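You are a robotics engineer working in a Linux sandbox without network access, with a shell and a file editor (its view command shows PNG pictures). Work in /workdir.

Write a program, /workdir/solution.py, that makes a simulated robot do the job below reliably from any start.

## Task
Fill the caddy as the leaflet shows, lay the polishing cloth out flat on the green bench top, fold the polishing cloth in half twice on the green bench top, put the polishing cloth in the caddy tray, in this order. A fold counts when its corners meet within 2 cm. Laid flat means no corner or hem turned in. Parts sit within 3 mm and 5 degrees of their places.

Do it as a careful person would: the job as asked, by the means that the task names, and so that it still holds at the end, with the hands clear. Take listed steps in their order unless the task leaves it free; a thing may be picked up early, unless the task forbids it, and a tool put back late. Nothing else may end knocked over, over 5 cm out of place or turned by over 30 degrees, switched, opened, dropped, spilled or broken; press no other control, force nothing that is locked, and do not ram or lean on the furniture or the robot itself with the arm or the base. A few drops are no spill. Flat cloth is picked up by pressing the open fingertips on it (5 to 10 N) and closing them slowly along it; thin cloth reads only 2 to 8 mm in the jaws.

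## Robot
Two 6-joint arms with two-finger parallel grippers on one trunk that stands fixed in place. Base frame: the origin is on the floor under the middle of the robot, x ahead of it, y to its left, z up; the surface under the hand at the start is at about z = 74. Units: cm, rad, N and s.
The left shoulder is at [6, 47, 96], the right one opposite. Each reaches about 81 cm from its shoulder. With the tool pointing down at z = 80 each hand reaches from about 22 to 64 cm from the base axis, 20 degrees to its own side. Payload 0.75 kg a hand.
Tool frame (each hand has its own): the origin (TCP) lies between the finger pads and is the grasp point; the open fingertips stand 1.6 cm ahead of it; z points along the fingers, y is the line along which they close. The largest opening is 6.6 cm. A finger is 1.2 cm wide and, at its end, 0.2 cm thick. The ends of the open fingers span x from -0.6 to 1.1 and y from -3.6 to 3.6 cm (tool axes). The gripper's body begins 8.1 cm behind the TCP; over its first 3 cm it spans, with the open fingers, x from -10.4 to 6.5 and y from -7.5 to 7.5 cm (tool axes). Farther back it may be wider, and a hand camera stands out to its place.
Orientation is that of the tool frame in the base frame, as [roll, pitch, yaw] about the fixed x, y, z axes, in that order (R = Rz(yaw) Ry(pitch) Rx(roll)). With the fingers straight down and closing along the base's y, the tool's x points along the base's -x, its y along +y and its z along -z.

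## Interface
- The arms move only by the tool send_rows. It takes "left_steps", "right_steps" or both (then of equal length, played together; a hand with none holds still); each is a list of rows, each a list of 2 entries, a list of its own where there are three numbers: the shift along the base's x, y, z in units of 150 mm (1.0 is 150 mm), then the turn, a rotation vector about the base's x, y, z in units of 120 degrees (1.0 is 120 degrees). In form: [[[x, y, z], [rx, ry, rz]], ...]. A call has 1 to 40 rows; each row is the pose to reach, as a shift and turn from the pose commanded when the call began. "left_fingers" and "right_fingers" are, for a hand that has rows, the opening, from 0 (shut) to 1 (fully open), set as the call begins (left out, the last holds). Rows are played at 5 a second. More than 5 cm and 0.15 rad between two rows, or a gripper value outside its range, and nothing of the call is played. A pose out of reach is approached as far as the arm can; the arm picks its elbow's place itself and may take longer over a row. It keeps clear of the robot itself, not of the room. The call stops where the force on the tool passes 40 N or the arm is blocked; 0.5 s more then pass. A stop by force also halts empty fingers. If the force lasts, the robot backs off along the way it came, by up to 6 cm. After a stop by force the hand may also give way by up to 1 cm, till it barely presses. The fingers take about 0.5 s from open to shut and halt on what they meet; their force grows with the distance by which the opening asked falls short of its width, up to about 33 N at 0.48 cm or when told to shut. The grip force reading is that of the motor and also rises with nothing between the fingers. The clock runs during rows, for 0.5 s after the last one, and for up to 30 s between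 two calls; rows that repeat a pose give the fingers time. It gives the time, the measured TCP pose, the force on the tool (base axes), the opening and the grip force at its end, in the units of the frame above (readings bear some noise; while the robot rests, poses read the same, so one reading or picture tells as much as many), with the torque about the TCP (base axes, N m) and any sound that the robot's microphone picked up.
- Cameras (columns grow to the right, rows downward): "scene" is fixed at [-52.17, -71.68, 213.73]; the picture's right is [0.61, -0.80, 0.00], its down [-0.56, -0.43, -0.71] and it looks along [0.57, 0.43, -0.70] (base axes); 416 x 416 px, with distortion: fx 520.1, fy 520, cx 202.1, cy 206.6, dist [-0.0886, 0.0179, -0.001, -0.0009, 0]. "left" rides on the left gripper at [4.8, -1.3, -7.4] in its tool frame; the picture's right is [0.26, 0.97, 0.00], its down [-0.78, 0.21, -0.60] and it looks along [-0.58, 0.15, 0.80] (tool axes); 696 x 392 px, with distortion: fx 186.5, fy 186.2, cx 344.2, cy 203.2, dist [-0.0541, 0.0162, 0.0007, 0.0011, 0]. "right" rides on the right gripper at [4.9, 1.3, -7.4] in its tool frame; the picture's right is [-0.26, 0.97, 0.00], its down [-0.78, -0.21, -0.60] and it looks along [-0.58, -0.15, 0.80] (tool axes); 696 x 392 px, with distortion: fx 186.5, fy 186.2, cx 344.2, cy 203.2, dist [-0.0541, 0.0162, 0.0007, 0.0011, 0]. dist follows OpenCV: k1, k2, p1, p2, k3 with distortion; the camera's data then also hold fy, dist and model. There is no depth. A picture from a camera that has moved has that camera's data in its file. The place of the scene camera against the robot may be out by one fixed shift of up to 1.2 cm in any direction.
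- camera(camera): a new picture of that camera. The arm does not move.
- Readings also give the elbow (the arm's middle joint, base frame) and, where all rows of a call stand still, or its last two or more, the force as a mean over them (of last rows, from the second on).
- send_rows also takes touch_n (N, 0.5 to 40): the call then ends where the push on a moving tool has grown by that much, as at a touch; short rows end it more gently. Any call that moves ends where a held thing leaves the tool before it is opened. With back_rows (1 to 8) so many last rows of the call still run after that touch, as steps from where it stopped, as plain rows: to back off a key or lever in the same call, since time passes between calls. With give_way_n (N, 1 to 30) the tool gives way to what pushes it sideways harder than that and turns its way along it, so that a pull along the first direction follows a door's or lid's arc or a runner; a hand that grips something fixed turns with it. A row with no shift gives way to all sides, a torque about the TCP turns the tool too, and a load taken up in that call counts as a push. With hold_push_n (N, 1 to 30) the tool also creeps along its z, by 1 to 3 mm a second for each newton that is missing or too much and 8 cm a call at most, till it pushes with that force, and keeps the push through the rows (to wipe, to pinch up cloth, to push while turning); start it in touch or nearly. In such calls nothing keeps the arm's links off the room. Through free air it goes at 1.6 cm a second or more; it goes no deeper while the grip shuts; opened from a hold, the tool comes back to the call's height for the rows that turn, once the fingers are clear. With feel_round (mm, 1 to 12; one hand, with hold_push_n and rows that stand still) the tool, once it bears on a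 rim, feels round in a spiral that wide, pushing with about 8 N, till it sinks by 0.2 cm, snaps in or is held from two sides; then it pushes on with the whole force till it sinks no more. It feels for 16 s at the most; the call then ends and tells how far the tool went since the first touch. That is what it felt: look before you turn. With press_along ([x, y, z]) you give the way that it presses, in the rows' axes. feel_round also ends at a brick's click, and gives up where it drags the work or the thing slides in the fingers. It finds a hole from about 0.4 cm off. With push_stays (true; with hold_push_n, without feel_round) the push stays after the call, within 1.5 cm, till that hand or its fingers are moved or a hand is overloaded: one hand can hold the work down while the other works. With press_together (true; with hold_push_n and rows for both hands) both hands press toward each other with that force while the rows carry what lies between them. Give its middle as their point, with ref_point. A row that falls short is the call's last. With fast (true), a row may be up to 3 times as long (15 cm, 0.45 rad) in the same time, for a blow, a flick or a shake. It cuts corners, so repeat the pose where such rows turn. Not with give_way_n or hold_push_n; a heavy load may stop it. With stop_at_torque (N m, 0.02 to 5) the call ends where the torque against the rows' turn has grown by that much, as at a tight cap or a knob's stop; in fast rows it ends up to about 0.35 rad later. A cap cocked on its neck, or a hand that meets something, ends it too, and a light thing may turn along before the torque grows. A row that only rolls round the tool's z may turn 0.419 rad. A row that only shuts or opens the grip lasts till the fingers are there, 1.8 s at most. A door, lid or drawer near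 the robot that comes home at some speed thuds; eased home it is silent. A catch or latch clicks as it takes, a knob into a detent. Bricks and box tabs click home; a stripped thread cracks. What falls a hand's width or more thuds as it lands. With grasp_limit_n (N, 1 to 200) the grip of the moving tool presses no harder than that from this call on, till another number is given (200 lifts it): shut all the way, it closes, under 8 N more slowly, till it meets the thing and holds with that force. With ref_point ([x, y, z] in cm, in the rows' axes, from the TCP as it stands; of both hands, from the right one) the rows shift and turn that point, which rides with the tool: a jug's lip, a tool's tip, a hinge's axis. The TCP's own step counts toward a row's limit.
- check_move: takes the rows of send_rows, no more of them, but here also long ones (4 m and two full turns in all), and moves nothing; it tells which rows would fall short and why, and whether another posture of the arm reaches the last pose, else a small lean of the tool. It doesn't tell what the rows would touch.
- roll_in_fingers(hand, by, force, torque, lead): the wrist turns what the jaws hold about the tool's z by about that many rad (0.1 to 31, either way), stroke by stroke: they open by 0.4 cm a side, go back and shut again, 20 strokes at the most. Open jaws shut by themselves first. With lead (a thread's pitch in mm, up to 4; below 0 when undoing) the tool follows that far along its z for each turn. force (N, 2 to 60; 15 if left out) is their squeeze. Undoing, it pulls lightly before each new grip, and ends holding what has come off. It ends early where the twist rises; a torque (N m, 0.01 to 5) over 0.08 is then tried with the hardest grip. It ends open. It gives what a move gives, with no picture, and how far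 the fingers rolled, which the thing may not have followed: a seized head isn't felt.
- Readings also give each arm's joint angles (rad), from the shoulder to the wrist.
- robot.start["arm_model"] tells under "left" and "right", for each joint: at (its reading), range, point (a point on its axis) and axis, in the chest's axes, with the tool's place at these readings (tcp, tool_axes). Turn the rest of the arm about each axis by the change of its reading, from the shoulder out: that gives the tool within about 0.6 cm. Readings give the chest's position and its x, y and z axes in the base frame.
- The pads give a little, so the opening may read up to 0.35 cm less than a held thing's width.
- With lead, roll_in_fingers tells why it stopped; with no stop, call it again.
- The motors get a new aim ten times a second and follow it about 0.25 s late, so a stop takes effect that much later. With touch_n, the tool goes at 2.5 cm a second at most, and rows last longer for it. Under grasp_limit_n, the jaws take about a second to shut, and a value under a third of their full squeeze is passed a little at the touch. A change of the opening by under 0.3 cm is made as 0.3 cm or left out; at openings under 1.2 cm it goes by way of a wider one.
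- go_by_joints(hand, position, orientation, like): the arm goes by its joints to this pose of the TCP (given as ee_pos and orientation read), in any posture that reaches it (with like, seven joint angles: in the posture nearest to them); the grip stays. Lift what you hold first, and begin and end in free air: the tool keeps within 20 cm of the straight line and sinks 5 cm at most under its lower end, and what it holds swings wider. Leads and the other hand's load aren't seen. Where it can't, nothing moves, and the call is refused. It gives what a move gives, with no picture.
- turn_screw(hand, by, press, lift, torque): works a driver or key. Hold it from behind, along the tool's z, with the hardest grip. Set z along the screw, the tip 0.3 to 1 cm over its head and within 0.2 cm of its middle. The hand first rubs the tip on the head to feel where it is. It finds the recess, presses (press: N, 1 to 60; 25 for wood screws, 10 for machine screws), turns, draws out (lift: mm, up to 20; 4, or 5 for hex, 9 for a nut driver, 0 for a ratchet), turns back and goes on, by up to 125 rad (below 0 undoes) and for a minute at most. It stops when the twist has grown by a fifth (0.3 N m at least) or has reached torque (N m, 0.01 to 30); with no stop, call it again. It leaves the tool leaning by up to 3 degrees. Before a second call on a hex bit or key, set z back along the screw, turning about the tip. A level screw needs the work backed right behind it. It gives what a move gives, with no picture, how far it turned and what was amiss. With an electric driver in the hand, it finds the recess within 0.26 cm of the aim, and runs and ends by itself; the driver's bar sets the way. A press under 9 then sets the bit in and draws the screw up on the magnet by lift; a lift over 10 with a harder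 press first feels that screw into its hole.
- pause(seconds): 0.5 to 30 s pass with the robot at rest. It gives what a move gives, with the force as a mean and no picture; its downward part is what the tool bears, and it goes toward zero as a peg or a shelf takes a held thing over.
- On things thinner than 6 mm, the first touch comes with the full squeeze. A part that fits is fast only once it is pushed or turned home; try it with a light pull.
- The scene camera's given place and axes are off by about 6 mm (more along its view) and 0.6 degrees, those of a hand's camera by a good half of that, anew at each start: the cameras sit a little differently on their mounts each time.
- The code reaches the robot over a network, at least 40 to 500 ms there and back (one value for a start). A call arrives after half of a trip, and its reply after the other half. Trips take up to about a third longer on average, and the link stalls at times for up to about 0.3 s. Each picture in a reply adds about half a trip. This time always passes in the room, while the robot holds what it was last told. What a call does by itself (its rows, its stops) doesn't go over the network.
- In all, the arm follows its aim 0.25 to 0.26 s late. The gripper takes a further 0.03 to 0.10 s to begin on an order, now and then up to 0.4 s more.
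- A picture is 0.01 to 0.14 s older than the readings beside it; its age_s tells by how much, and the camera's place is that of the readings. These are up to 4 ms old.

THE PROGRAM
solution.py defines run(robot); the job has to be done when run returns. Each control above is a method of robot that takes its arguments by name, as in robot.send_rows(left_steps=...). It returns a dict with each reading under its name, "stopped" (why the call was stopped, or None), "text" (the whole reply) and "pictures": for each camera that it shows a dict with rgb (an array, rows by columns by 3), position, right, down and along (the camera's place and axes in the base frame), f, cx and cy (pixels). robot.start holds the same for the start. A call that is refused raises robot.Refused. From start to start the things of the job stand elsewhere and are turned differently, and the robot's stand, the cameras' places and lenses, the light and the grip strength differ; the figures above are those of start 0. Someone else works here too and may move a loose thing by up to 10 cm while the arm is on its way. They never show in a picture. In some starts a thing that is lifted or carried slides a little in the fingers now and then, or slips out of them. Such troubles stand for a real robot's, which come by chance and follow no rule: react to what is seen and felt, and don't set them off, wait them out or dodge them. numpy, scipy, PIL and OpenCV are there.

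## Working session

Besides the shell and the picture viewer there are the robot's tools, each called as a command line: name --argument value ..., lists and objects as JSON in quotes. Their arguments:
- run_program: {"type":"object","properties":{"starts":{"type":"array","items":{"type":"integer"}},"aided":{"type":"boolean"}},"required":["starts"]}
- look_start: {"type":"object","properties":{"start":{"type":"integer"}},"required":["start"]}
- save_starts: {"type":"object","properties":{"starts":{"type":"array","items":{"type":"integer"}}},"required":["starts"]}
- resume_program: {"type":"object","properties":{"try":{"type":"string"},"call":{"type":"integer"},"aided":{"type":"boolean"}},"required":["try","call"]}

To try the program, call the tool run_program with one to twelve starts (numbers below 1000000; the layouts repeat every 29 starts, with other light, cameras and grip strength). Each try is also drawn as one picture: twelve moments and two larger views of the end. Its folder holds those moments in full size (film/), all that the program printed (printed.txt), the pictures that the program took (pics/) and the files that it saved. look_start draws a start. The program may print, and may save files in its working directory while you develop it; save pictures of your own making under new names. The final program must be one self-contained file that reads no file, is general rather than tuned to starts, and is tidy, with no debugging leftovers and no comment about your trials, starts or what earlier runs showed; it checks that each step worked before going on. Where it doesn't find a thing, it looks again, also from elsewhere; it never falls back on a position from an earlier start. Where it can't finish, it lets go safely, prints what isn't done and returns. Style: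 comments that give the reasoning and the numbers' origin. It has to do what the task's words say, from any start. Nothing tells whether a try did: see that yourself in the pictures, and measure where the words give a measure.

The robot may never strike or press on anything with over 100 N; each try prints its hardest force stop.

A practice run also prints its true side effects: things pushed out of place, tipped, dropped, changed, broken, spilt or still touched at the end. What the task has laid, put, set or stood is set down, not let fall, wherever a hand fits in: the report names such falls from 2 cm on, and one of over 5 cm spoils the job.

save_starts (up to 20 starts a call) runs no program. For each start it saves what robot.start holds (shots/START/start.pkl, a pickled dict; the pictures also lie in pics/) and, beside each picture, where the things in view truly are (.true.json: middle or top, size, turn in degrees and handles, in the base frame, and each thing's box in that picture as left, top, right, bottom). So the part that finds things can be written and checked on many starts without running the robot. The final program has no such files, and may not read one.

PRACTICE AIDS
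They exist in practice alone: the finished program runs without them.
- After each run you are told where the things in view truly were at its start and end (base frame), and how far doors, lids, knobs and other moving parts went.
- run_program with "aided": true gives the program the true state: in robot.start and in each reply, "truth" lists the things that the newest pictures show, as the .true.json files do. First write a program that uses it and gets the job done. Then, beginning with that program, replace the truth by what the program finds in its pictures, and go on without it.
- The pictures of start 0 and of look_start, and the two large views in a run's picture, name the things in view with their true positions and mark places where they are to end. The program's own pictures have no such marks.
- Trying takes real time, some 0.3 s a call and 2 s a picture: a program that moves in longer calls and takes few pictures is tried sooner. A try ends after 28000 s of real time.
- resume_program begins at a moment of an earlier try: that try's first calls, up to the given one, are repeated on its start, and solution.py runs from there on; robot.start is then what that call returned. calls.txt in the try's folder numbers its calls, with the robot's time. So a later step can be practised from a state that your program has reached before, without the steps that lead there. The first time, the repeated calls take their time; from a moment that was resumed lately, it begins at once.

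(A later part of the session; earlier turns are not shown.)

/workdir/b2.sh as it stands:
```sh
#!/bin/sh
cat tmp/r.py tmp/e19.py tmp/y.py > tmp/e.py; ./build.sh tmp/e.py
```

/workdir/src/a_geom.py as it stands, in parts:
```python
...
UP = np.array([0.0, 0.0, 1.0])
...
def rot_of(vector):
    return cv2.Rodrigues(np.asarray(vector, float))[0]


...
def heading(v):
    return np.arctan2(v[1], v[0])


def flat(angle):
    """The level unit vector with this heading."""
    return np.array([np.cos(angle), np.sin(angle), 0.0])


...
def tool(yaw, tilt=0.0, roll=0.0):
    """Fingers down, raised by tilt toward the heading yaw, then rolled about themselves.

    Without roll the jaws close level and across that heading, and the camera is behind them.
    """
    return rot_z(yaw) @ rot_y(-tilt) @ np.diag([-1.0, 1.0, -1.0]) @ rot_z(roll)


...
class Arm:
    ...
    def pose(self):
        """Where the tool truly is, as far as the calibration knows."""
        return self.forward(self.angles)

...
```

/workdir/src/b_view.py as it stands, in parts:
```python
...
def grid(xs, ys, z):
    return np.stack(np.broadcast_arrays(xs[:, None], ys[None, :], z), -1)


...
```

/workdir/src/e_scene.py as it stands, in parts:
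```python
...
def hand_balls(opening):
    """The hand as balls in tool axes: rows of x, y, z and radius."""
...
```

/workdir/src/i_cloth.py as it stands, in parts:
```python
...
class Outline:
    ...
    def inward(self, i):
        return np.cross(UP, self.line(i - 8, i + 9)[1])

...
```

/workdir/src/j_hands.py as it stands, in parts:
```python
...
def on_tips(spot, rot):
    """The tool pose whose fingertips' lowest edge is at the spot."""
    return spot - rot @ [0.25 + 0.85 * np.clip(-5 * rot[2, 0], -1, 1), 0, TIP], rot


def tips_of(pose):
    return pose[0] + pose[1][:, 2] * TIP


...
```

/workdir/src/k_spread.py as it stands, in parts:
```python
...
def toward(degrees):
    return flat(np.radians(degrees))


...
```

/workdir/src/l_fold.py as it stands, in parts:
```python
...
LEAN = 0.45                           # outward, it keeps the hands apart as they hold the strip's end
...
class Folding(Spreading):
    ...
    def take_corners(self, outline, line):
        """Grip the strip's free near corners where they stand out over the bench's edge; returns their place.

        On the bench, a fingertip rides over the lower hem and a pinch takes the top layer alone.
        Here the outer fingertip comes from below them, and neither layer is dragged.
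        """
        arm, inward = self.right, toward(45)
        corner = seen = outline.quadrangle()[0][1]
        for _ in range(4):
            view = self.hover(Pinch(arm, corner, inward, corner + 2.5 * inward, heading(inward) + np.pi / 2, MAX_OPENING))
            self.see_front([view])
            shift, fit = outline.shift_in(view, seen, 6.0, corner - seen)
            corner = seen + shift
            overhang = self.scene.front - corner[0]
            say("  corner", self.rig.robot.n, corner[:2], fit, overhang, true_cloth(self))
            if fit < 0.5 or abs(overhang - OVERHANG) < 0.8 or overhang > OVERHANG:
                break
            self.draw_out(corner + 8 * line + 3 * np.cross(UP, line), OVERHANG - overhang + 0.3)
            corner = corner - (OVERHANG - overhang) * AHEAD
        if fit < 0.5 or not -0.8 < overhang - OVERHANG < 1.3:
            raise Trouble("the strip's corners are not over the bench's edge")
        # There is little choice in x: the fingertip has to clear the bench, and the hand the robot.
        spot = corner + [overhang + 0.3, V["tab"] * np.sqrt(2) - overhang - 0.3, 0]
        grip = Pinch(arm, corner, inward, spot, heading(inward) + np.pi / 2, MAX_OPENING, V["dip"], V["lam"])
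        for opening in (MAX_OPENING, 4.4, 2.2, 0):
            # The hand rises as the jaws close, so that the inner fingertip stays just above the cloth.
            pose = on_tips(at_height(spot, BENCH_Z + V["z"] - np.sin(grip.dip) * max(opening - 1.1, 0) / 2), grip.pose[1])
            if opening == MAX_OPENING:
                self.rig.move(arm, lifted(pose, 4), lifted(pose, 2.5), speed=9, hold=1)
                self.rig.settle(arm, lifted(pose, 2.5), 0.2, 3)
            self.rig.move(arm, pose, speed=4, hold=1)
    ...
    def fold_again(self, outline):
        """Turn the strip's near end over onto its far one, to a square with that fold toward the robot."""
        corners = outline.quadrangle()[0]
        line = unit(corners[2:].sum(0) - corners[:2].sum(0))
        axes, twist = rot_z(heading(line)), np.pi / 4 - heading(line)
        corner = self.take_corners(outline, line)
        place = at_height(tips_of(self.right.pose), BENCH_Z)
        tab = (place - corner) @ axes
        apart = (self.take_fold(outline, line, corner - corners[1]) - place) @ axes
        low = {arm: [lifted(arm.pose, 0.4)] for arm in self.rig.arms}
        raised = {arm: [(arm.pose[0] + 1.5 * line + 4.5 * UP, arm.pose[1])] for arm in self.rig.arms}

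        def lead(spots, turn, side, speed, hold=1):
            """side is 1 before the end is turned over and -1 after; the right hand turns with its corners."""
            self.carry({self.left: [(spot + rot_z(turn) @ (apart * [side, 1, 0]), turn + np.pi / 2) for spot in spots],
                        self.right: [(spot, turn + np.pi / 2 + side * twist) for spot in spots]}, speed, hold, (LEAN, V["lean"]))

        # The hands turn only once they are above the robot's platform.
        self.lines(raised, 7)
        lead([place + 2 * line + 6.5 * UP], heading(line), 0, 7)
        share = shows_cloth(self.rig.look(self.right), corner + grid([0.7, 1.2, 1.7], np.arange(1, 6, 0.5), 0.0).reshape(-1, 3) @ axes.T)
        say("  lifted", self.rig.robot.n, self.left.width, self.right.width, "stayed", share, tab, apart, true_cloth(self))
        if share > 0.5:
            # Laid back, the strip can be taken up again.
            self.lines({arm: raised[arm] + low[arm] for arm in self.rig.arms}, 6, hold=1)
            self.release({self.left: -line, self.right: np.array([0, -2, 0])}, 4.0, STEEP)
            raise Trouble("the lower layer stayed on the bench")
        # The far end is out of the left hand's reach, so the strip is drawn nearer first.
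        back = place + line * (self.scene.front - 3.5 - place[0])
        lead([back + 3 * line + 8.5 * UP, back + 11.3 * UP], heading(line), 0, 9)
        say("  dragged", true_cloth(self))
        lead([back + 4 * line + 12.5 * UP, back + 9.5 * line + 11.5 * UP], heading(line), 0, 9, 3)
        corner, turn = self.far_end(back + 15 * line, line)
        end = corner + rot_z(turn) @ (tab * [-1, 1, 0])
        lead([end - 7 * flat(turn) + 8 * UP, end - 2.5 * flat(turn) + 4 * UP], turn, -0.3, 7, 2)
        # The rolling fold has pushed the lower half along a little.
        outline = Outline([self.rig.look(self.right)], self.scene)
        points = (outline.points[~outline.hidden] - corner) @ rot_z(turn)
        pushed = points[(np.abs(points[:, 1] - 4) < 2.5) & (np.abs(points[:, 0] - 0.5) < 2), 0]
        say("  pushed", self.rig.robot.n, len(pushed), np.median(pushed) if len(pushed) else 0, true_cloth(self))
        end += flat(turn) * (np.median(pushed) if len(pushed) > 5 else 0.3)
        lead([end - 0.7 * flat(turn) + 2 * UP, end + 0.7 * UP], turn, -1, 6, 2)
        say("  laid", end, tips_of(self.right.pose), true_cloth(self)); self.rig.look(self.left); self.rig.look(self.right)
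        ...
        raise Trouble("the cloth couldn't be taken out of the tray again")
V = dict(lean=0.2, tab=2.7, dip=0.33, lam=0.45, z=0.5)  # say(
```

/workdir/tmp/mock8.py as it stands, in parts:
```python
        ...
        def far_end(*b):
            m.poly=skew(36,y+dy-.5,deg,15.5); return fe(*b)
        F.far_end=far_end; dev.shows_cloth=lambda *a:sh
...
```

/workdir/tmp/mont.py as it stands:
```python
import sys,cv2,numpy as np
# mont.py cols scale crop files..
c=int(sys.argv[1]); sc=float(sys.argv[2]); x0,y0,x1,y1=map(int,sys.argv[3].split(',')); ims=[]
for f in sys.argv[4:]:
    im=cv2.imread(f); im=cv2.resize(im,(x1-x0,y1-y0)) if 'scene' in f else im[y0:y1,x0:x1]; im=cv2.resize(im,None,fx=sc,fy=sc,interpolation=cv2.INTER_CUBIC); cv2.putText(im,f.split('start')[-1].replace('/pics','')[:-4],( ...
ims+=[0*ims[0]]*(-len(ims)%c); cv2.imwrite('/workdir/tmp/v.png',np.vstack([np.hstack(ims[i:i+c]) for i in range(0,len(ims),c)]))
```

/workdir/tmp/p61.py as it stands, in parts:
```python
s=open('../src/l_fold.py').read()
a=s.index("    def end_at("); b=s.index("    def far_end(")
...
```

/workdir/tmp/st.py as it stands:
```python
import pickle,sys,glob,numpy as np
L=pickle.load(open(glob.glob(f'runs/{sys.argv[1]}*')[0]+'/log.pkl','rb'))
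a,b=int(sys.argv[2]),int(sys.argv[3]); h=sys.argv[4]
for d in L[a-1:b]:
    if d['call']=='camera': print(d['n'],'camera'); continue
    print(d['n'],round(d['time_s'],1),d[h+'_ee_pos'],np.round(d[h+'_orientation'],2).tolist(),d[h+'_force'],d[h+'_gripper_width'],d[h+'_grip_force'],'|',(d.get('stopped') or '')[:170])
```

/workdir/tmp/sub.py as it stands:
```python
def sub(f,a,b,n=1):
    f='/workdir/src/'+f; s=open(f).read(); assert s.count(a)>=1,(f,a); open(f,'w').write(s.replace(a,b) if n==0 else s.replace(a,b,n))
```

```bash
cd /workdir/tmp; cat > p62.py <<'E'
from sub import sub
f='l_fold.py'
sub(f,"arm, inward = self.right, toward(45)","arm, inward = self.right, flat(SLANT)")
sub(f,"np.pi / 4 - heading(line)","SLANT - heading(line)")
sub(f,"""spot = corner + [overhang + 0.3, V["tab"] * np.sqrt(2) - overhang - 0.3, 0]""","""spot = corner + [overhang + 0.1, (V["tab"] - (overhang + 0.1) * inward[0]) / inward[1], 0]""")
sub(f,"STEEP =","SLANT = 0.96                          # the heading of the jaws' line as they grip those corners\nSTEEP =")
sub(f,"grid([0.7, 1.2, 1.7], ","grid(np.arange(0.7, 2, 0.5), ")
sub(f,"""(LEAN, V["lean"]))""","""(LEAN, 0.38 + V["lean"] * side))""")
sub(f,"lean=0.2, tab=2.7, dip=0.33, lam=0.45, z=0.5","lean=0.2, tab=2.7, dip=0.33, lam=0.45, z=0.55")
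E
python3 p62.py; cd ..; ./b2.sh; cd tmp; python3 mock8.py 14 -f 2>&1 | cut -c1-160 | uniq | head -70
```

```text
===== 14
-- fold2 4
True
  MOCK gap right 1.0 [ 24.3  -14.5   77.97]
  MOCK gap right 0.5 [ 24.3  -14.5   75.47]
  MOCK gap right 0.5 [ 24.3  -14.5   75.83]
  MOCK gap right 0.5 [ 24.3  -14.5   76.19]
  MOCK gap right 0.5 [ 24.3  -14.5   76.37]
  MOCK gap left 1.0 [27.78 -1.58 76.01]
  MOCK gap left 1.0 [27.78 -1.58 75.93]
  MOCK gap left 0.9 [27.78 -1.58 75.85]
  MOCK gap left 0.9 [27.78 -1.58 75.81]
  MOCK gap left 0.9 [27.78 -1.58 75.77]
  MOCK gap right 0.7 [ 24.51 -14.56  77.01]
  MOCK straight right 0.6 [ 25.23 -14.93  81.12] [ 1.03  0.21  2.38  0.01  0.06 -1.22]
  MOCK gap right 0.5 [ 24.3  -14.5   76.77]
  MOCK gap left 1.0 [27.78 -1.58 76.17]
  MOCK gap right 0.5 [ 24.3  -14.5   76.77]
  MOCK gap right 0.7 [ 24.3  -14.69  77.44]
  MOCK gap left 0.8 [26.95 -1.36 79.32]
TROUBLE the lower layer stayed on the bench
-- fold2 80
True
  MOCK gap right 1.0 [ 24.3  -13.71  77.97]
  MOCK gap right 0.5 [ 24.3  -13.71  75.47]
  MOCK gap right 0.5 [ 24.3  -13.71  75.83]
  MOCK gap right 0.5 [ 24.3  -13.71  76.19]
  MOCK gap right 0.5 [ 24.3  -13.71  76.37]
  MOCK gap right 0.7 [ 24.5  -13.78  77.01]
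  MOCK straight right 0.7 [ 25.24 -14.27  81.06] [ 1.04  0.22  2.36  0.02  0.07 -1.24]
  MOCK hands 0.7 [ 42.44 -18.04  79.52]
  MOCK hands 0.7 [ 42.49 -18.06  79.48]
  MOCK gap left 0.5 [49.06 -5.93 76.02]
  MOCK gap left 0.1 [50.16 -5.91 77.8 ]
-- tray 161
-- tray 207
-- clear 251
-- clear 285
-- end 318
```

```bash
cd /workdir/tmp; cat > p63.py <<'E'
from sub import sub
f='l_fold.py'
sub(f,"""        raised = {arm: [(arm.pose[0] + 1.5 * line + 4.5 * UP, arm.pose[1])] for arm in self.rig.arms}
""","""        # The right hand is set upright only once it is above the robot's platform.
        raised = {arm: [(arm.pose[0] + line + 3 * UP, arm.pose[1]), on_tips(tips_of(arm.pose) + 1.7 * line + 5 * UP, rot)]
                  for arm, rot in ((self.left, self.left.pose[1]), (self.right, tool(SLANT + np.pi / 2)))}
""")
sub(f,"""        # The hands turn only once they are above the robot's platform.
""","")
sub(f,"raised[arm] + low[arm]","raised[arm][::-1] + low[arm]")
sub(f,"turn, -0.3, 7, 2)","turn, -0.4, 7, 2)")
sub(f,"""0.38 + V["lean"] * side""","""0.4 - V["lean"] * side ** 2""")
E
python3 p63.py; sed -i 's/skew(36,y+dy-.5,deg,15.5)/skew(35,y+dy-1.7,deg,15.5)/' mock8.py; cd ..; ./b2.sh; cd tmp; python3 mock8.py 14 -f 2>&1 | cut -c1-160 | uniq | grep -v "gap right 0.5\|gap left 0.9" | head -30
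```

```text
===== 14
-- fold2 4
True
  MOCK gap right 1.0 [ 24.3  -14.5   77.97]
  MOCK gap left 1.0 [27.78 -1.58 76.01]
  MOCK gap left 1.0 [27.78 -1.58 75.93]
  MOCK gap right 0.7 [ 24.51 -14.56  77.01]
  MOCK hands -0.5 [ 25.42 -14.07  81.6 ]
  MOCK hands -0.3 [ 25.43 -14.06  81.52]
  MOCK hands 0.5 [ 25.5  -14.42  81.77]
  MOCK gap left 1.0 [27.78 -1.58 76.17]
  MOCK gap right 0.7 [ 24.3  -14.69  77.44]
  MOCK gap left 0.8 [26.95 -1.36 79.32]
TROUBLE the lower layer stayed on the bench
-- fold2 81
True
  MOCK gap right 1.0 [ 24.3  -13.71  77.97]
  MOCK gap right 0.7 [ 24.51 -13.78  77.01]
  MOCK hands -0.4 [ 25.4  -13.34  81.6 ]
  MOCK hands -0.3 [ 25.41 -13.34  81.52]
  MOCK hands 1.8 [ 41.16 -19.3   79.49]
  MOCK hands 1.9 [ 42.95 -19.73  77.85]
  MOCK gap left 0.5 [49.86 -6.82 78.9 ]
-- tray 162
-- tray 211
-- clear 255
-- clear 289
-- end 322
```

```bash
cd /workdir/tmp; cat > p64.py <<'E'
from sub import sub
f='l_fold.py'
sub(f,"(self.right, tool(SLANT + np.pi / 2))","(self.right, tool(SLANT, 0.35, -np.pi / 2))")
sub(f,"The right hand is set upright only once it is above the robot's platform.","The right hand leans toward its shoulder only once it is above the robot's platform.")
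E
python3 p64.py; cd ..; ./b2.sh; cd tmp; python3 mock8.py 14 -f 2>&1 | cut -c1-160 | uniq | grep -v "gap right 0.5\|gap left 0.9" | head -30
```

```text
===== 14
-- fold2 4
True
  MOCK gap right 1.0 [ 24.3  -14.5   77.97]
  MOCK gap left 1.0 [27.78 -1.58 76.01]
  MOCK gap left 1.0 [27.78 -1.58 75.93]
  MOCK gap right 0.7 [ 24.51 -14.56  77.01]
  MOCK jump right -0.5 [ 1.01  0.23  2.26  0.17  0.3  -1.68] [ 0.94  0.25  2.26  0.57  0.34 -2.13] [ 25.13 -14.56  81.18]
  MOCK gap left 1.0 [27.78 -1.58 76.17]
  MOCK gap right 0.7 [ 24.3  -14.69  77.44]
  MOCK gap left 0.8 [26.95 -1.36 79.32]
TROUBLE the lower layer stayed on the bench
-- fold2 80
True
  MOCK gap right 1.0 [ 24.3  -13.71  77.97]
  MOCK gap right 0.7 [ 24.51 -13.78  77.01]
  MOCK hands 1.8 [ 41.16 -19.3   79.49]
  MOCK hands 1.9 [ 42.95 -19.73  77.85]
  MOCK gap left 0.5 [49.86 -6.82 78.9 ]
-- tray 161
-- tray 210
-- clear 253
-- clear 287
-- end 320
```

resume_program --try "034_start482" --call 149 --aided true

```text
start 482: the program ran to its end; ended at 471 s after 70 calls; force stops 0; side effects: none; picture: runs/053_start482/film.png
truly, at the start (base frame, cm): lemon oil bottle middle [50.4, 42.7, 79.9], turned 168.0 degrees; paste wax jar middle [51.6, 35.4, 78.2], turned -148.0 degrees; nut lubricant stick middle [36.6, 48.6, 75.0], turned -3.0 degrees; lacquer gloss bottle middle [57.1, 50.9, 75.6], turned 176.0 degrees; string cleaner bottle middle [66.1, 36.6, 76.6], turned 118.0 degrees; polishing cloth middle [43.0, -33.9, 76.1], its own corners [[38.2, -29.5, 74.1], [34.2, -37.4, 74.4], [49.4, -34.6, 74.1], [48.4, -23.7, 74.1]], 21% lying open; green bench top top [64.8, -1.5, 74.0], turned 90.0 degrees; caddy tray top [40.3, 19.0, 74.6], turned -90.0 degrees; care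 caddy middle [44.3, 19.0, 75.6], turned -90.0 degrees; brown work board middle [45.9, 38.4, 74.6], turned -94.0 degrees; caddy leaflet middle [78.0, 25.5, 87.3], turned -92.0 degrees
truly, at the end (base frame, cm): lemon oil bottle middle [50.4, 42.7, 79.9], turned 168.0 degrees; paste wax jar middle [51.6, 35.4, 78.2], turned -148.0 degrees; nut lubricant stick middle [36.6, 48.6, 75.0], turned -3.0 degrees; lacquer gloss bottle middle [57.1, 50.9, 75.6], turned 176.0 degrees; string cleaner bottle middle [66.1, 36.6, 76.6], turned 118.0 degrees; polishing cloth middle [41.7, -12.9, 74.7], its own corners [[46.5, -22.2, 74.1], [37.5, -5.2, 75.9], [48.0, -21.0, 76.7], [44.8, -23.6, 74.1]], 27% lying open; green bench top top [64.8, -1.5, 74.0], turned 90.0 degrees; caddy tray top [40.3, 19.0, 74.6], turned -90.0 degrees; brown work board middle [45.9, 38.4, 74.6], turned -94.0 degrees
```

```bash
cd /workdir; cat runs/053*/log.txt | cut -c1-300; ls runs/053*/pics/*.png | xargs -n1 basename | tr '\n' ' '
```

```text
T[[61.3,-17.0,0.2],[29.8,-17.4,0.1],[29.8,-17.7,0.3],[61.1,-18.1,0.1]] open 0.51 top 75.6
drag T[[58.4,-25.2,0.1],[28.4,-15.9,0.1],[28.2,-16.1,0.3],[57.8,-26.2,0.1]] open 0.51 top 75.7
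drag T[[53.3,-24.6,0.1],[23.4,-14.9,-0.3],[22.7,-15.0,0.2],[52.3,-25.6,0.1]] open 0.51 top 75.7
  front 24.4 33.0 0.0 27.98
LOOK fold1 20 390.2 1 0.52 [31.3, 16.0, 32.68, 15.55] 0.85 T[[53.3,-24.6,0.1],[23.4,-14.9,-0.3],[22.7,-15.0,0.2],[52.3,-25.6,0.1]] open 0.51 top 75.7
  front 24.8 16.0 0.0 16.0
  corner 22 [22.07, -15.33] 0.8999999761581421 2.73 T[[53.3,-24.6,0.1],[23.4,-14.9,-0.3],[22.7,-15.0,0.2],[52.3,-25.6,0.1]] open 0.51 top 75.7
   at 6.6 [0.15, 0.08, 0.06] [-2.7, -2.9, 3.9] T[[53.3,-24.6,0.1],[23.4,-14.9,-0.3],[22.7,-15.0,0.2],[52.3,-25.6,0.1]] open 0.51 top 75.7
   at 4.4 [-0.15, -0.2, 0.07] [3.8, 3.6, -5.4] T[[53.3,-24.6,0.1],[23.4,-14.9,-0.3],[22.7,-15.0,0.2],[52.3,-25.6,0.1]] open 0.51 top 75.7
   at 2.2 [0.2, 0.51, 0.28] [1.2, -0.2, -4.0] T[[53.3,-24.6,0.1],[23.5,-14.6,0.0],[23.1,-14.4,0.4],[52.3,-25.6,0.1]] open 0.51 top 75.7
   at 0 [-0.12, -0.14, -0.06] [3.1, 2.6, -4.9] T[[53.3,-24.6,0.1],[23.9,-14.5,-0.6],[23.2,-14.2,0.8],[52.3,-25.6,0.1]] open 0.51 top 75.7
  shut [23.82, -13.75, 75.02] 1.07 416.4 T[[53.3,-24.6,0.1],[24.7,-14.3,-0.4],[23.5,-13.9,1.0],[52.3,-25.6,0.1]] open 0.5 top 76.2
  front 24.8 2.0 0.0 1.85
  fold end 44 [-0.2, -0.8] 0.9300000071525574 [27.1, -2.03, 74.1]
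  shut [0.84, 0.19, 1.33, 7.9] T[[53.3,-23.8,0.1],[24.6,-14.3,-0.3],[23.5,-13.9,1.2],[52.2,-24.7,0.2]] open 0.49 top 76.4
  lifted 56 1.18 1.07 stayed 0.33 [1.11, 2.08, -0.1] [0.61, 12.68, 0.0] T[[52.9,-23.8,0.1],[24.7,-11.2,-0.1],[25.7,-13.5,7.2],[51.4,-24.7,0.1]] open 0.47 top 82.0
  dragged T[[47.0,-21.3,0.1],[23.8,-5.0,-1.7],[21.7,-12.3,11.6],[45.5,-22.3,0.1]] open 0.43 top 86.3
  far 59 [50.99, -8.72, 74.0] [45.77, -21.97, 74.0] T[[46.9,-21.3,0.1],[26.5,-3.6,0.1],[30.2,-15.4,11.9],[45.5,-22.3,0.1]] open 0.36 top 86.5
  pushed 61 3 0.8 T[[46.9,-21.3,0.1],[34.8,-4.6,0.4],[43.4,-17.8,4.5],[45.5,-22.4,0.2]] open 0.27 top 79.0
  laid [45.77, -19.74, 74.0] [45.74, -19.3, 75.05] T[[47.0,-21.4,0.2],[37.9,-4.6,2.0],[46.6,-19.1,1.9],[45.5,-22.5,0.6]] open 0.25 top 77.0
  released T[[46.9,-21.5,0.1],[37.7,-4.6,1.9],[48.4,-20.3,2.7],[45.2,-22.9,0.1]] open 0.27 top 76.7
  front 24.5 92.0 0.03 92.0
LOOK fold2 70 470.5 1 0.27 [15.75, 16.58, 17.11, 16.79] 2.83 T[[46.9,-21.5,0.1],[37.7,-4.6,1.9],[48.4,-20.3,2.7],[45.2,-22.9,0.1]] open 0.27 top 76.7
False
185_right.png 186_left.png 187_right.png 206_right.png 209_right.png 215_right.png 217_right.png 221_right.png 225_right.png 230_right.png 232_left.png 241_left.png 245_right.png 248_right.png 250_right.png 252_left.png 253_right.png 260_right.png 
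```

```bash
cd /workdir; python3 tmp/mont.py 3 1.0 130,40,560,360 runs/053*/pics/{209,215,217,221,225,230,245,248,250}_right.png;  python3 tmp/st.py 053 26 42 right | cut -c1-120
```

```text
26 401.2 [24.42, -14.61, 78.07] [-2.77, 0.44, -0.46] [-1.3, -0.8, -5.0] 6.59 0.0 | 
27 403.1 [24.62, -14.55, 75.52] [-2.78, 0.44, -0.46] [-2.7, -2.9, 3.9] 6.59 0.0 | 
28 camera
29 404.6 [24.31, -14.83, 75.89] [-2.77, 0.44, -0.46] [3.8, 3.6, -5.4] 6.59 0.1 | 
30 camera
31 406.3 [24.23, -14.9, 75.87] [-2.77, 0.43, -0.46] [3.4, 4.1, -6.1] 4.4 0.0 | 
32 407.6 [24.24, -14.86, 75.98] [-2.78, 0.44, -0.46] [1.0, 0.6, -4.8] 4.4 0.1 | 
33 408.6 [24.67, -14.13, 76.45] [-2.76, 0.44, -0.46] [1.2, -0.2, -4.0] 4.4 0.0 | 
34 camera
35 410.3 [24.73, -14.09, 76.5] [-2.76, 0.43, -0.46] [-0.9, -1.9, -4.1] 2.18 0.0 | 
36 411.4 [24.73, -14.55, 76.38] [-2.77, 0.43, -0.46] [4.3, 3.5, -3.9] 2.18 0.2 | 
37 412.4 [24.34, -14.77, 76.29] [-2.78, 0.44, -0.46] [3.1, 2.6, -4.9] 2.18 0.2 | 
38 camera
39 414.1 [24.3, -14.81, 76.34] [-2.78, 0.44, -0.46] [2.5, 3.1, 0.3] 1.07 18.9 | 
40 415.3 [24.29, -14.79, 76.37] [-2.78, 0.44, -0.46] [2.0, 2.7, -0.3] 1.07 19.1 | 
41 416.4 [24.29, -14.8, 76.37] [-2.78, 0.44, -0.46] [2.7, 2.3, 0.6] 1.07 19.8 | 
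42 camera
```

View /workdir/tmp/v.png

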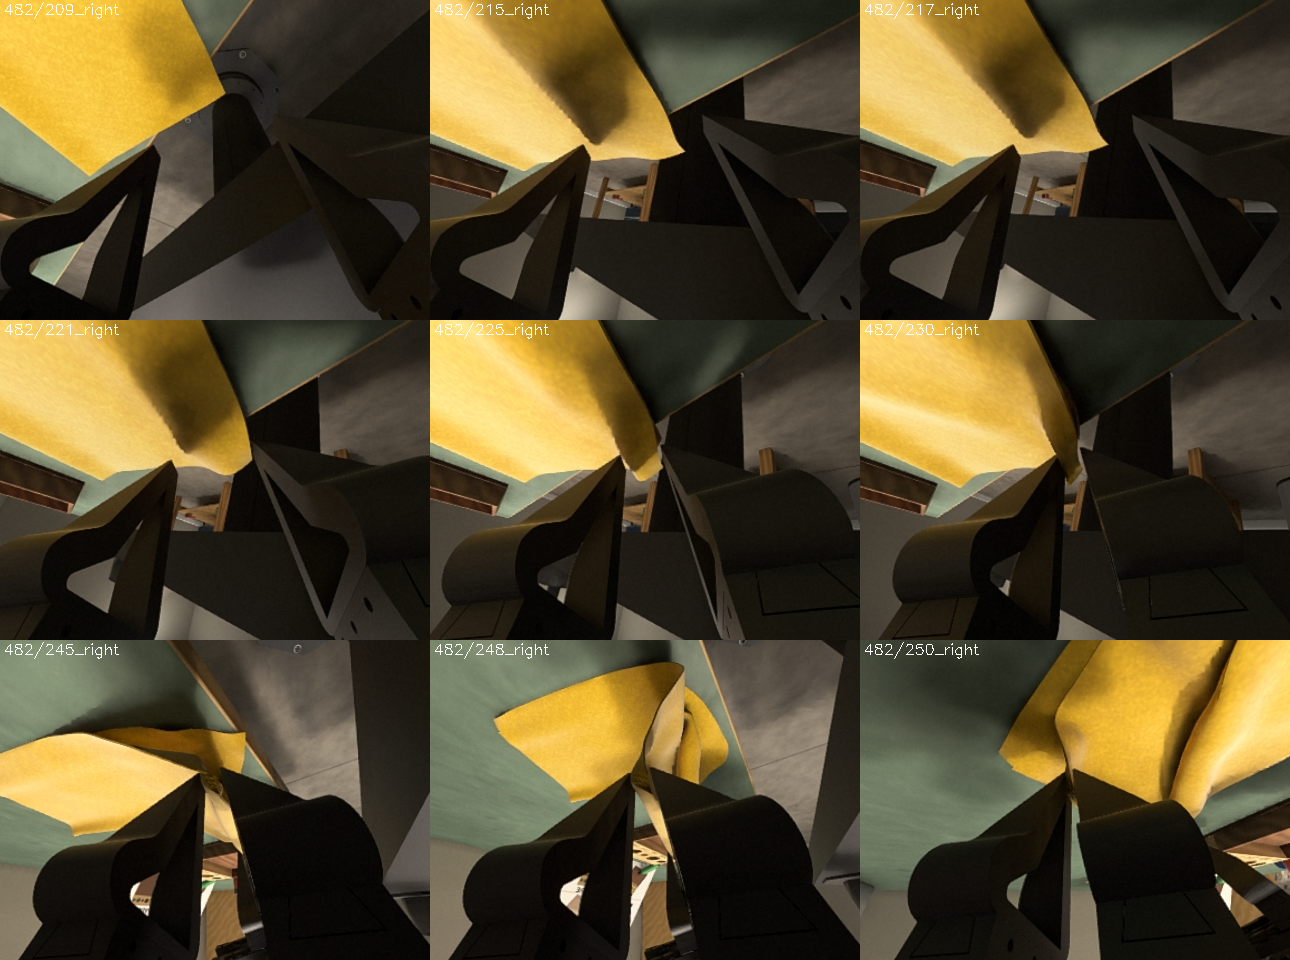

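```bash
cd /workdir/tmp; cat > g2.py <<'E'
from mock import *
def pose(phi,dip,lam,d,z,w,xend):
    inw=toward(phi); rot=rot_of(np.cross(inw,UP)*dip)@tool(heading(inw)+np.pi/2,lam); ax=rot[:,1]*np.sign(rot[:,1]@inw)
    tip=np.array([xend,-15,74+z])+(d-2.8)*inw
    return on_tips(tip+ax*w/2,rot)
def gaps(p,R,w,front=24.8):
    B=hand_balls(w); P=p+B[:,:3]@R.T; d=np.hypot(np.maximum(P[:,0]-17.3,0),np.maximum(P[:,2]-83.3,0))-B[:,3]
    b=np.hypot(np.maximum(front-P[:,0],0),np.maximum(P[:,2]-74,0))-B[:,3]; body=B[:,2]<-6; F=~body&((P-p)@toward(phi)<0)
    return f"[{d.min():4.1f} {b[body].min():3.1f} {b[F].min():3.1f}]"
for phi in (55,65):
  for dip in (.45,.55):
    for lam in (.3,.45):
      for xend in (24.4,24.9):
        z0=.3-6.6*np.sin(dip); d0=(-.5-z0)*np.tan(dip)-.55
        p0=pose(phi,dip,lam,d0,z0,6.6,xend)
        print(phi,dip,lam,xend,round(d0,1),round(z0,1),gaps(p0[0]-2*p0[1][:,2],p0[1],6.6),gaps(*p0,6.6),gaps(*pose(phi,dip,lam,2,.2,6.6,xend),6.6),*[gaps(*pose(phi,dd,lam,2.8,1.0,0,xend),0) for dd in (dip,.3)])
E
python3 g2.py
```

```text
55 0.45 0.3 24.4 0.5 -2.6 [-1.0 4.2 1.6] [-1.0 2.5 1.0] [-0.5 5.3 1.1] [-1.0 4.6 1.6] [-0.5 5.4 1.7]
55 0.45 0.3 24.9 0.5 -2.6 [-0.9 4.2 1.1] [-1.0 2.5 0.6] [ 0.0 5.3 0.6] [-1.0 4.6 1.4] [-0.3 5.4 1.6]
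55 0.45 0.45 24.4 0.5 -2.6 [ 0.3 3.1 1.1] [-0.9 1.5 0.5] [ 0.9 4.3 1.1] [-0.3 3.6 1.9] [ 0.5 4.4 1.6]
55 0.45 0.45 24.9 0.5 -2.6 [ 0.8 3.1 0.6] [-0.7 1.5 0.1] [ 1.4 4.3 0.6] [ 0.2 3.6 1.8] [ 0.9 4.4 1.5]
55 0.55 0.3 24.4 1.1 -3.1 [-1.0 3.3 1.2] [-1.0 1.6 0.7] [-0.9 5.0 1.1] [-1.0 4.1 1.9] [-0.5 5.4 1.7]
55 0.55 0.3 24.9 1.1 -3.1 [-1.0 3.3 0.7] [-1.0 1.6 0.2] [-0.4 5.0 0.6] [-1.0 4.1 1.8] [-0.3 5.4 1.6]
55 0.55 0.45 24.4 1.1 -3.1 [-0.5 2.2 0.5] [-1.0 0.7 0.2] [ 0.4 4.0 1.1] [-0.7 3.1 1.7] [ 0.5 4.4 1.6]
55 0.55 0.45 24.9 1.1 -3.1 [-0.5 2.2 0.2] [-1.0 0.7 0.0] [ 0.9 4.0 0.6] [-0.2 3.1 1.7] [ 0.9 4.4 1.5]
65 0.45 0.3 24.4 0.5 -2.6 [ 0.2 4.2 0.9] [-1.0 2.5 0.5] [ 0.7 5.3 1.0] [-0.2 4.6 1.5] [ 0.4 5.4 1.6]
65 0.45 0.3 24.9 0.5 -2.6 [ 0.2 4.2 0.5] [-1.0 2.5 0.1] [ 1.2 5.3 0.5] [ 0.3 4.6 1.4] [ 0.9 5.4 1.6]
65 0.45 0.45 24.4 0.5 -2.6 [ 1.0 3.1 0.4] [-0.4 1.5 0.1] [ 2.2 4.3 0.9] [ 1.3 3.6 1.8] [ 1.9 4.4 1.6]
65 0.45 0.45 24.9 0.5 -2.6 [ 1.3 3.1 0.1] [-0.1 1.5 0.0] [ 2.4 4.3 0.5] [ 1.4 3.6 1.8] [ 2.4 4.4 1.5]
65 0.55 0.3 24.4 1.1 -3.1 [-1.0 3.3 0.6] [-1.0 1.6 0.0] [ 0.4 5.0 1.0] [-0.7 4.1 1.8] [ 0.4 5.4 1.6]
65 0.55 0.3 24.9 1.1 -3.1 [-1.0 3.3 0.2] [-1.0 1.6 0.0] [ 0.7 5.0 0.5] [-0.3 4.1 1.8] [ 0.9 5.4 1.6]
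65 0.55 0.45 24.4 1.1 -3.1 [-0.1 2.2 0.1] [-1.0 0.7 0.0] [ 1.4 4.0 0.9] [ 0.4 3.1 1.7] [ 1.9 4.4 1.6]
65 0.55 0.45 24.9 1.1 -3.1 [ 0.2 2.2 0.0] [-1.0 0.7 0.0] [ 1.6 4.0 0.5] [ 0.4 3.1 1.7] [ 2.4 4.4 1.5]
```

```bash
cd /workdir/tmp; cat > g2.py <<'E'
from mock import *
B6,B0=hand_balls(6.6),hand_balls(0)
def pose(way,phi,dip,lam,d,z,w,xend):
    inw=toward(phi); rot=rot_of(np.cross(inw,UP)*dip)@tool(heading(inw)+way*np.pi/2,way*lam); ax=rot[:,1]*np.sign(rot[:,1]@inw)
    tip=np.array([xend,-15,74+z])+(d-2.8)*inw
    return on_tips(tip+ax*w/2,rot)
def gaps(p,R,B,front=24.8):
    P=p+B[:,:3]@R.T; d=np.hypot(np.maximum(P[:,0]-17.3,0),np.maximum(P[:,2]-83.3,0))-B[:,3]
    b=np.hypot(np.maximum(front-P[:,0],0),np.maximum(P[:,2]-74,0))-B[:,3]; body=B[:,2]<-6; F=~body&((P-p)@toward(phi)<0)
    return d.min(),b[body].min(),b[F].min()
for way in (1,-1):
 for phi in (25,35,45,55,70,85):
  for dip,z0 in ((.3,-1.7),(.4,-2.2),(.5,-2.8)):
    best=[]
    for lam in np.arange(.1,.7,.05):
      for xend in np.arange(22.4,26.5,.2):
        d0=(-.4-z0)*np.tan(dip)-.5
        G=np.array([gaps(*pose(way,phi,dip,lam,d0,z0,6.6,xend),B6),gaps(*pose(way,phi,dip,lam,1.8,.1,6.6,xend),B6),gaps(*pose(way,phi,.25,lam,2.8,1.2,0,xend),B0)]).min(0)
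        best.append((min(G[0],G[1]-.6,G[2])+.02*xend,lam,xend,G))
    b=max(best,key=lambda b:b[0]); print(way,phi,dip,round(b[1],2),round(b[2],1),b[3].round(1))
E
python3 g2.py
```

```text
1 25 0.3 0.65 26.4 [0.3 1.  0.1]
1 25 0.4 0.65 26.4 [-0.2  0.4  0.1]
1 25 0.5 0.6 26.4 [-0.8  0.   0.1]
1 35 0.3 0.65 25.4 [0.5 1.  0.4]
1 35 0.4 0.6 26.2 [0.5 0.8 0.1]
1 35 0.5 0.55 26.4 [-0.2  0.4  0. ]
1 45 0.3 0.6 24.8 [0.8 1.4 0.9]
1 45 0.4 0.55 25.2 [0.4 1.2 0.4]
1 45 0.5 0.55 26.4 [-0.2  0.4  0. ]
1 55 0.3 0.55 24.0 [1.  1.8 1.1]
1 55 0.4 0.55 24.4 [0.4 1.2 0.4]
1 55 0.5 0.55 26.4 [0.2 0.4 0. ]
1 70 0.3 0.55 22.6 [1.2 1.8 1.3]
1 70 0.4 0.55 23.0 [0.5 1.2 0.4]
1 70 0.5 0.45 26.4 [0.3 1.1 0. ]
1 85 0.3 0.45 22.4 [0.9 2.6 0.8]
1 85 0.4 0.5 22.4 [0.8 1.6 0.2]
1 85 0.5 0.3 26.4 [0.1 2.1 0. ]
-1 25 0.3 0.55 26.4 [0.  1.2 0. ]
-1 25 0.4 0.55 26.4 [-0.5  0.6  0. ]
-1 25 0.5 0.55 26.4 [-0.9 -0.1  0. ]
-1 35 0.3 0.55 25.6 [0.3 1.2 0.1]
-1 35 0.4 0.5 26.4 [0.3 1.2 0. ]
-1 35 0.5 0.5 26.4 [0.  0.4 0. ]
-1 45 0.3 0.55 24.8 [0.8 1.2 0.7]
-1 45 0.4 0.5 25.2 [0.3 1.2 0.3]
-1 45 0.5 0.45 25.6 [0.1 1.  0. ]
-1 55 0.3 0.5 24.2 [1.1 1.8 1.1]
-1 55 0.4 0.45 24.6 [0.8 1.8 0.8]
-1 55 0.5 0.45 24.4 [0.4 1.  0.5]
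-1 70 0.3 0.5 23.2 [1.3 1.8 1.2]
-1 70 0.4 0.45 23.4 [0.8 1.8 0.8]
-1 70 0.5 0.45 23.4 [0.7 1.  0.4]
-1 85 0.3 0.4 22.6 [1.1 3.  1. ]
-1 85 0.4 0.4 22.4 [0.8 2.4 0.7]
-1 85 0.5 0.35 22.4 [0.3 2.  0.3]
```

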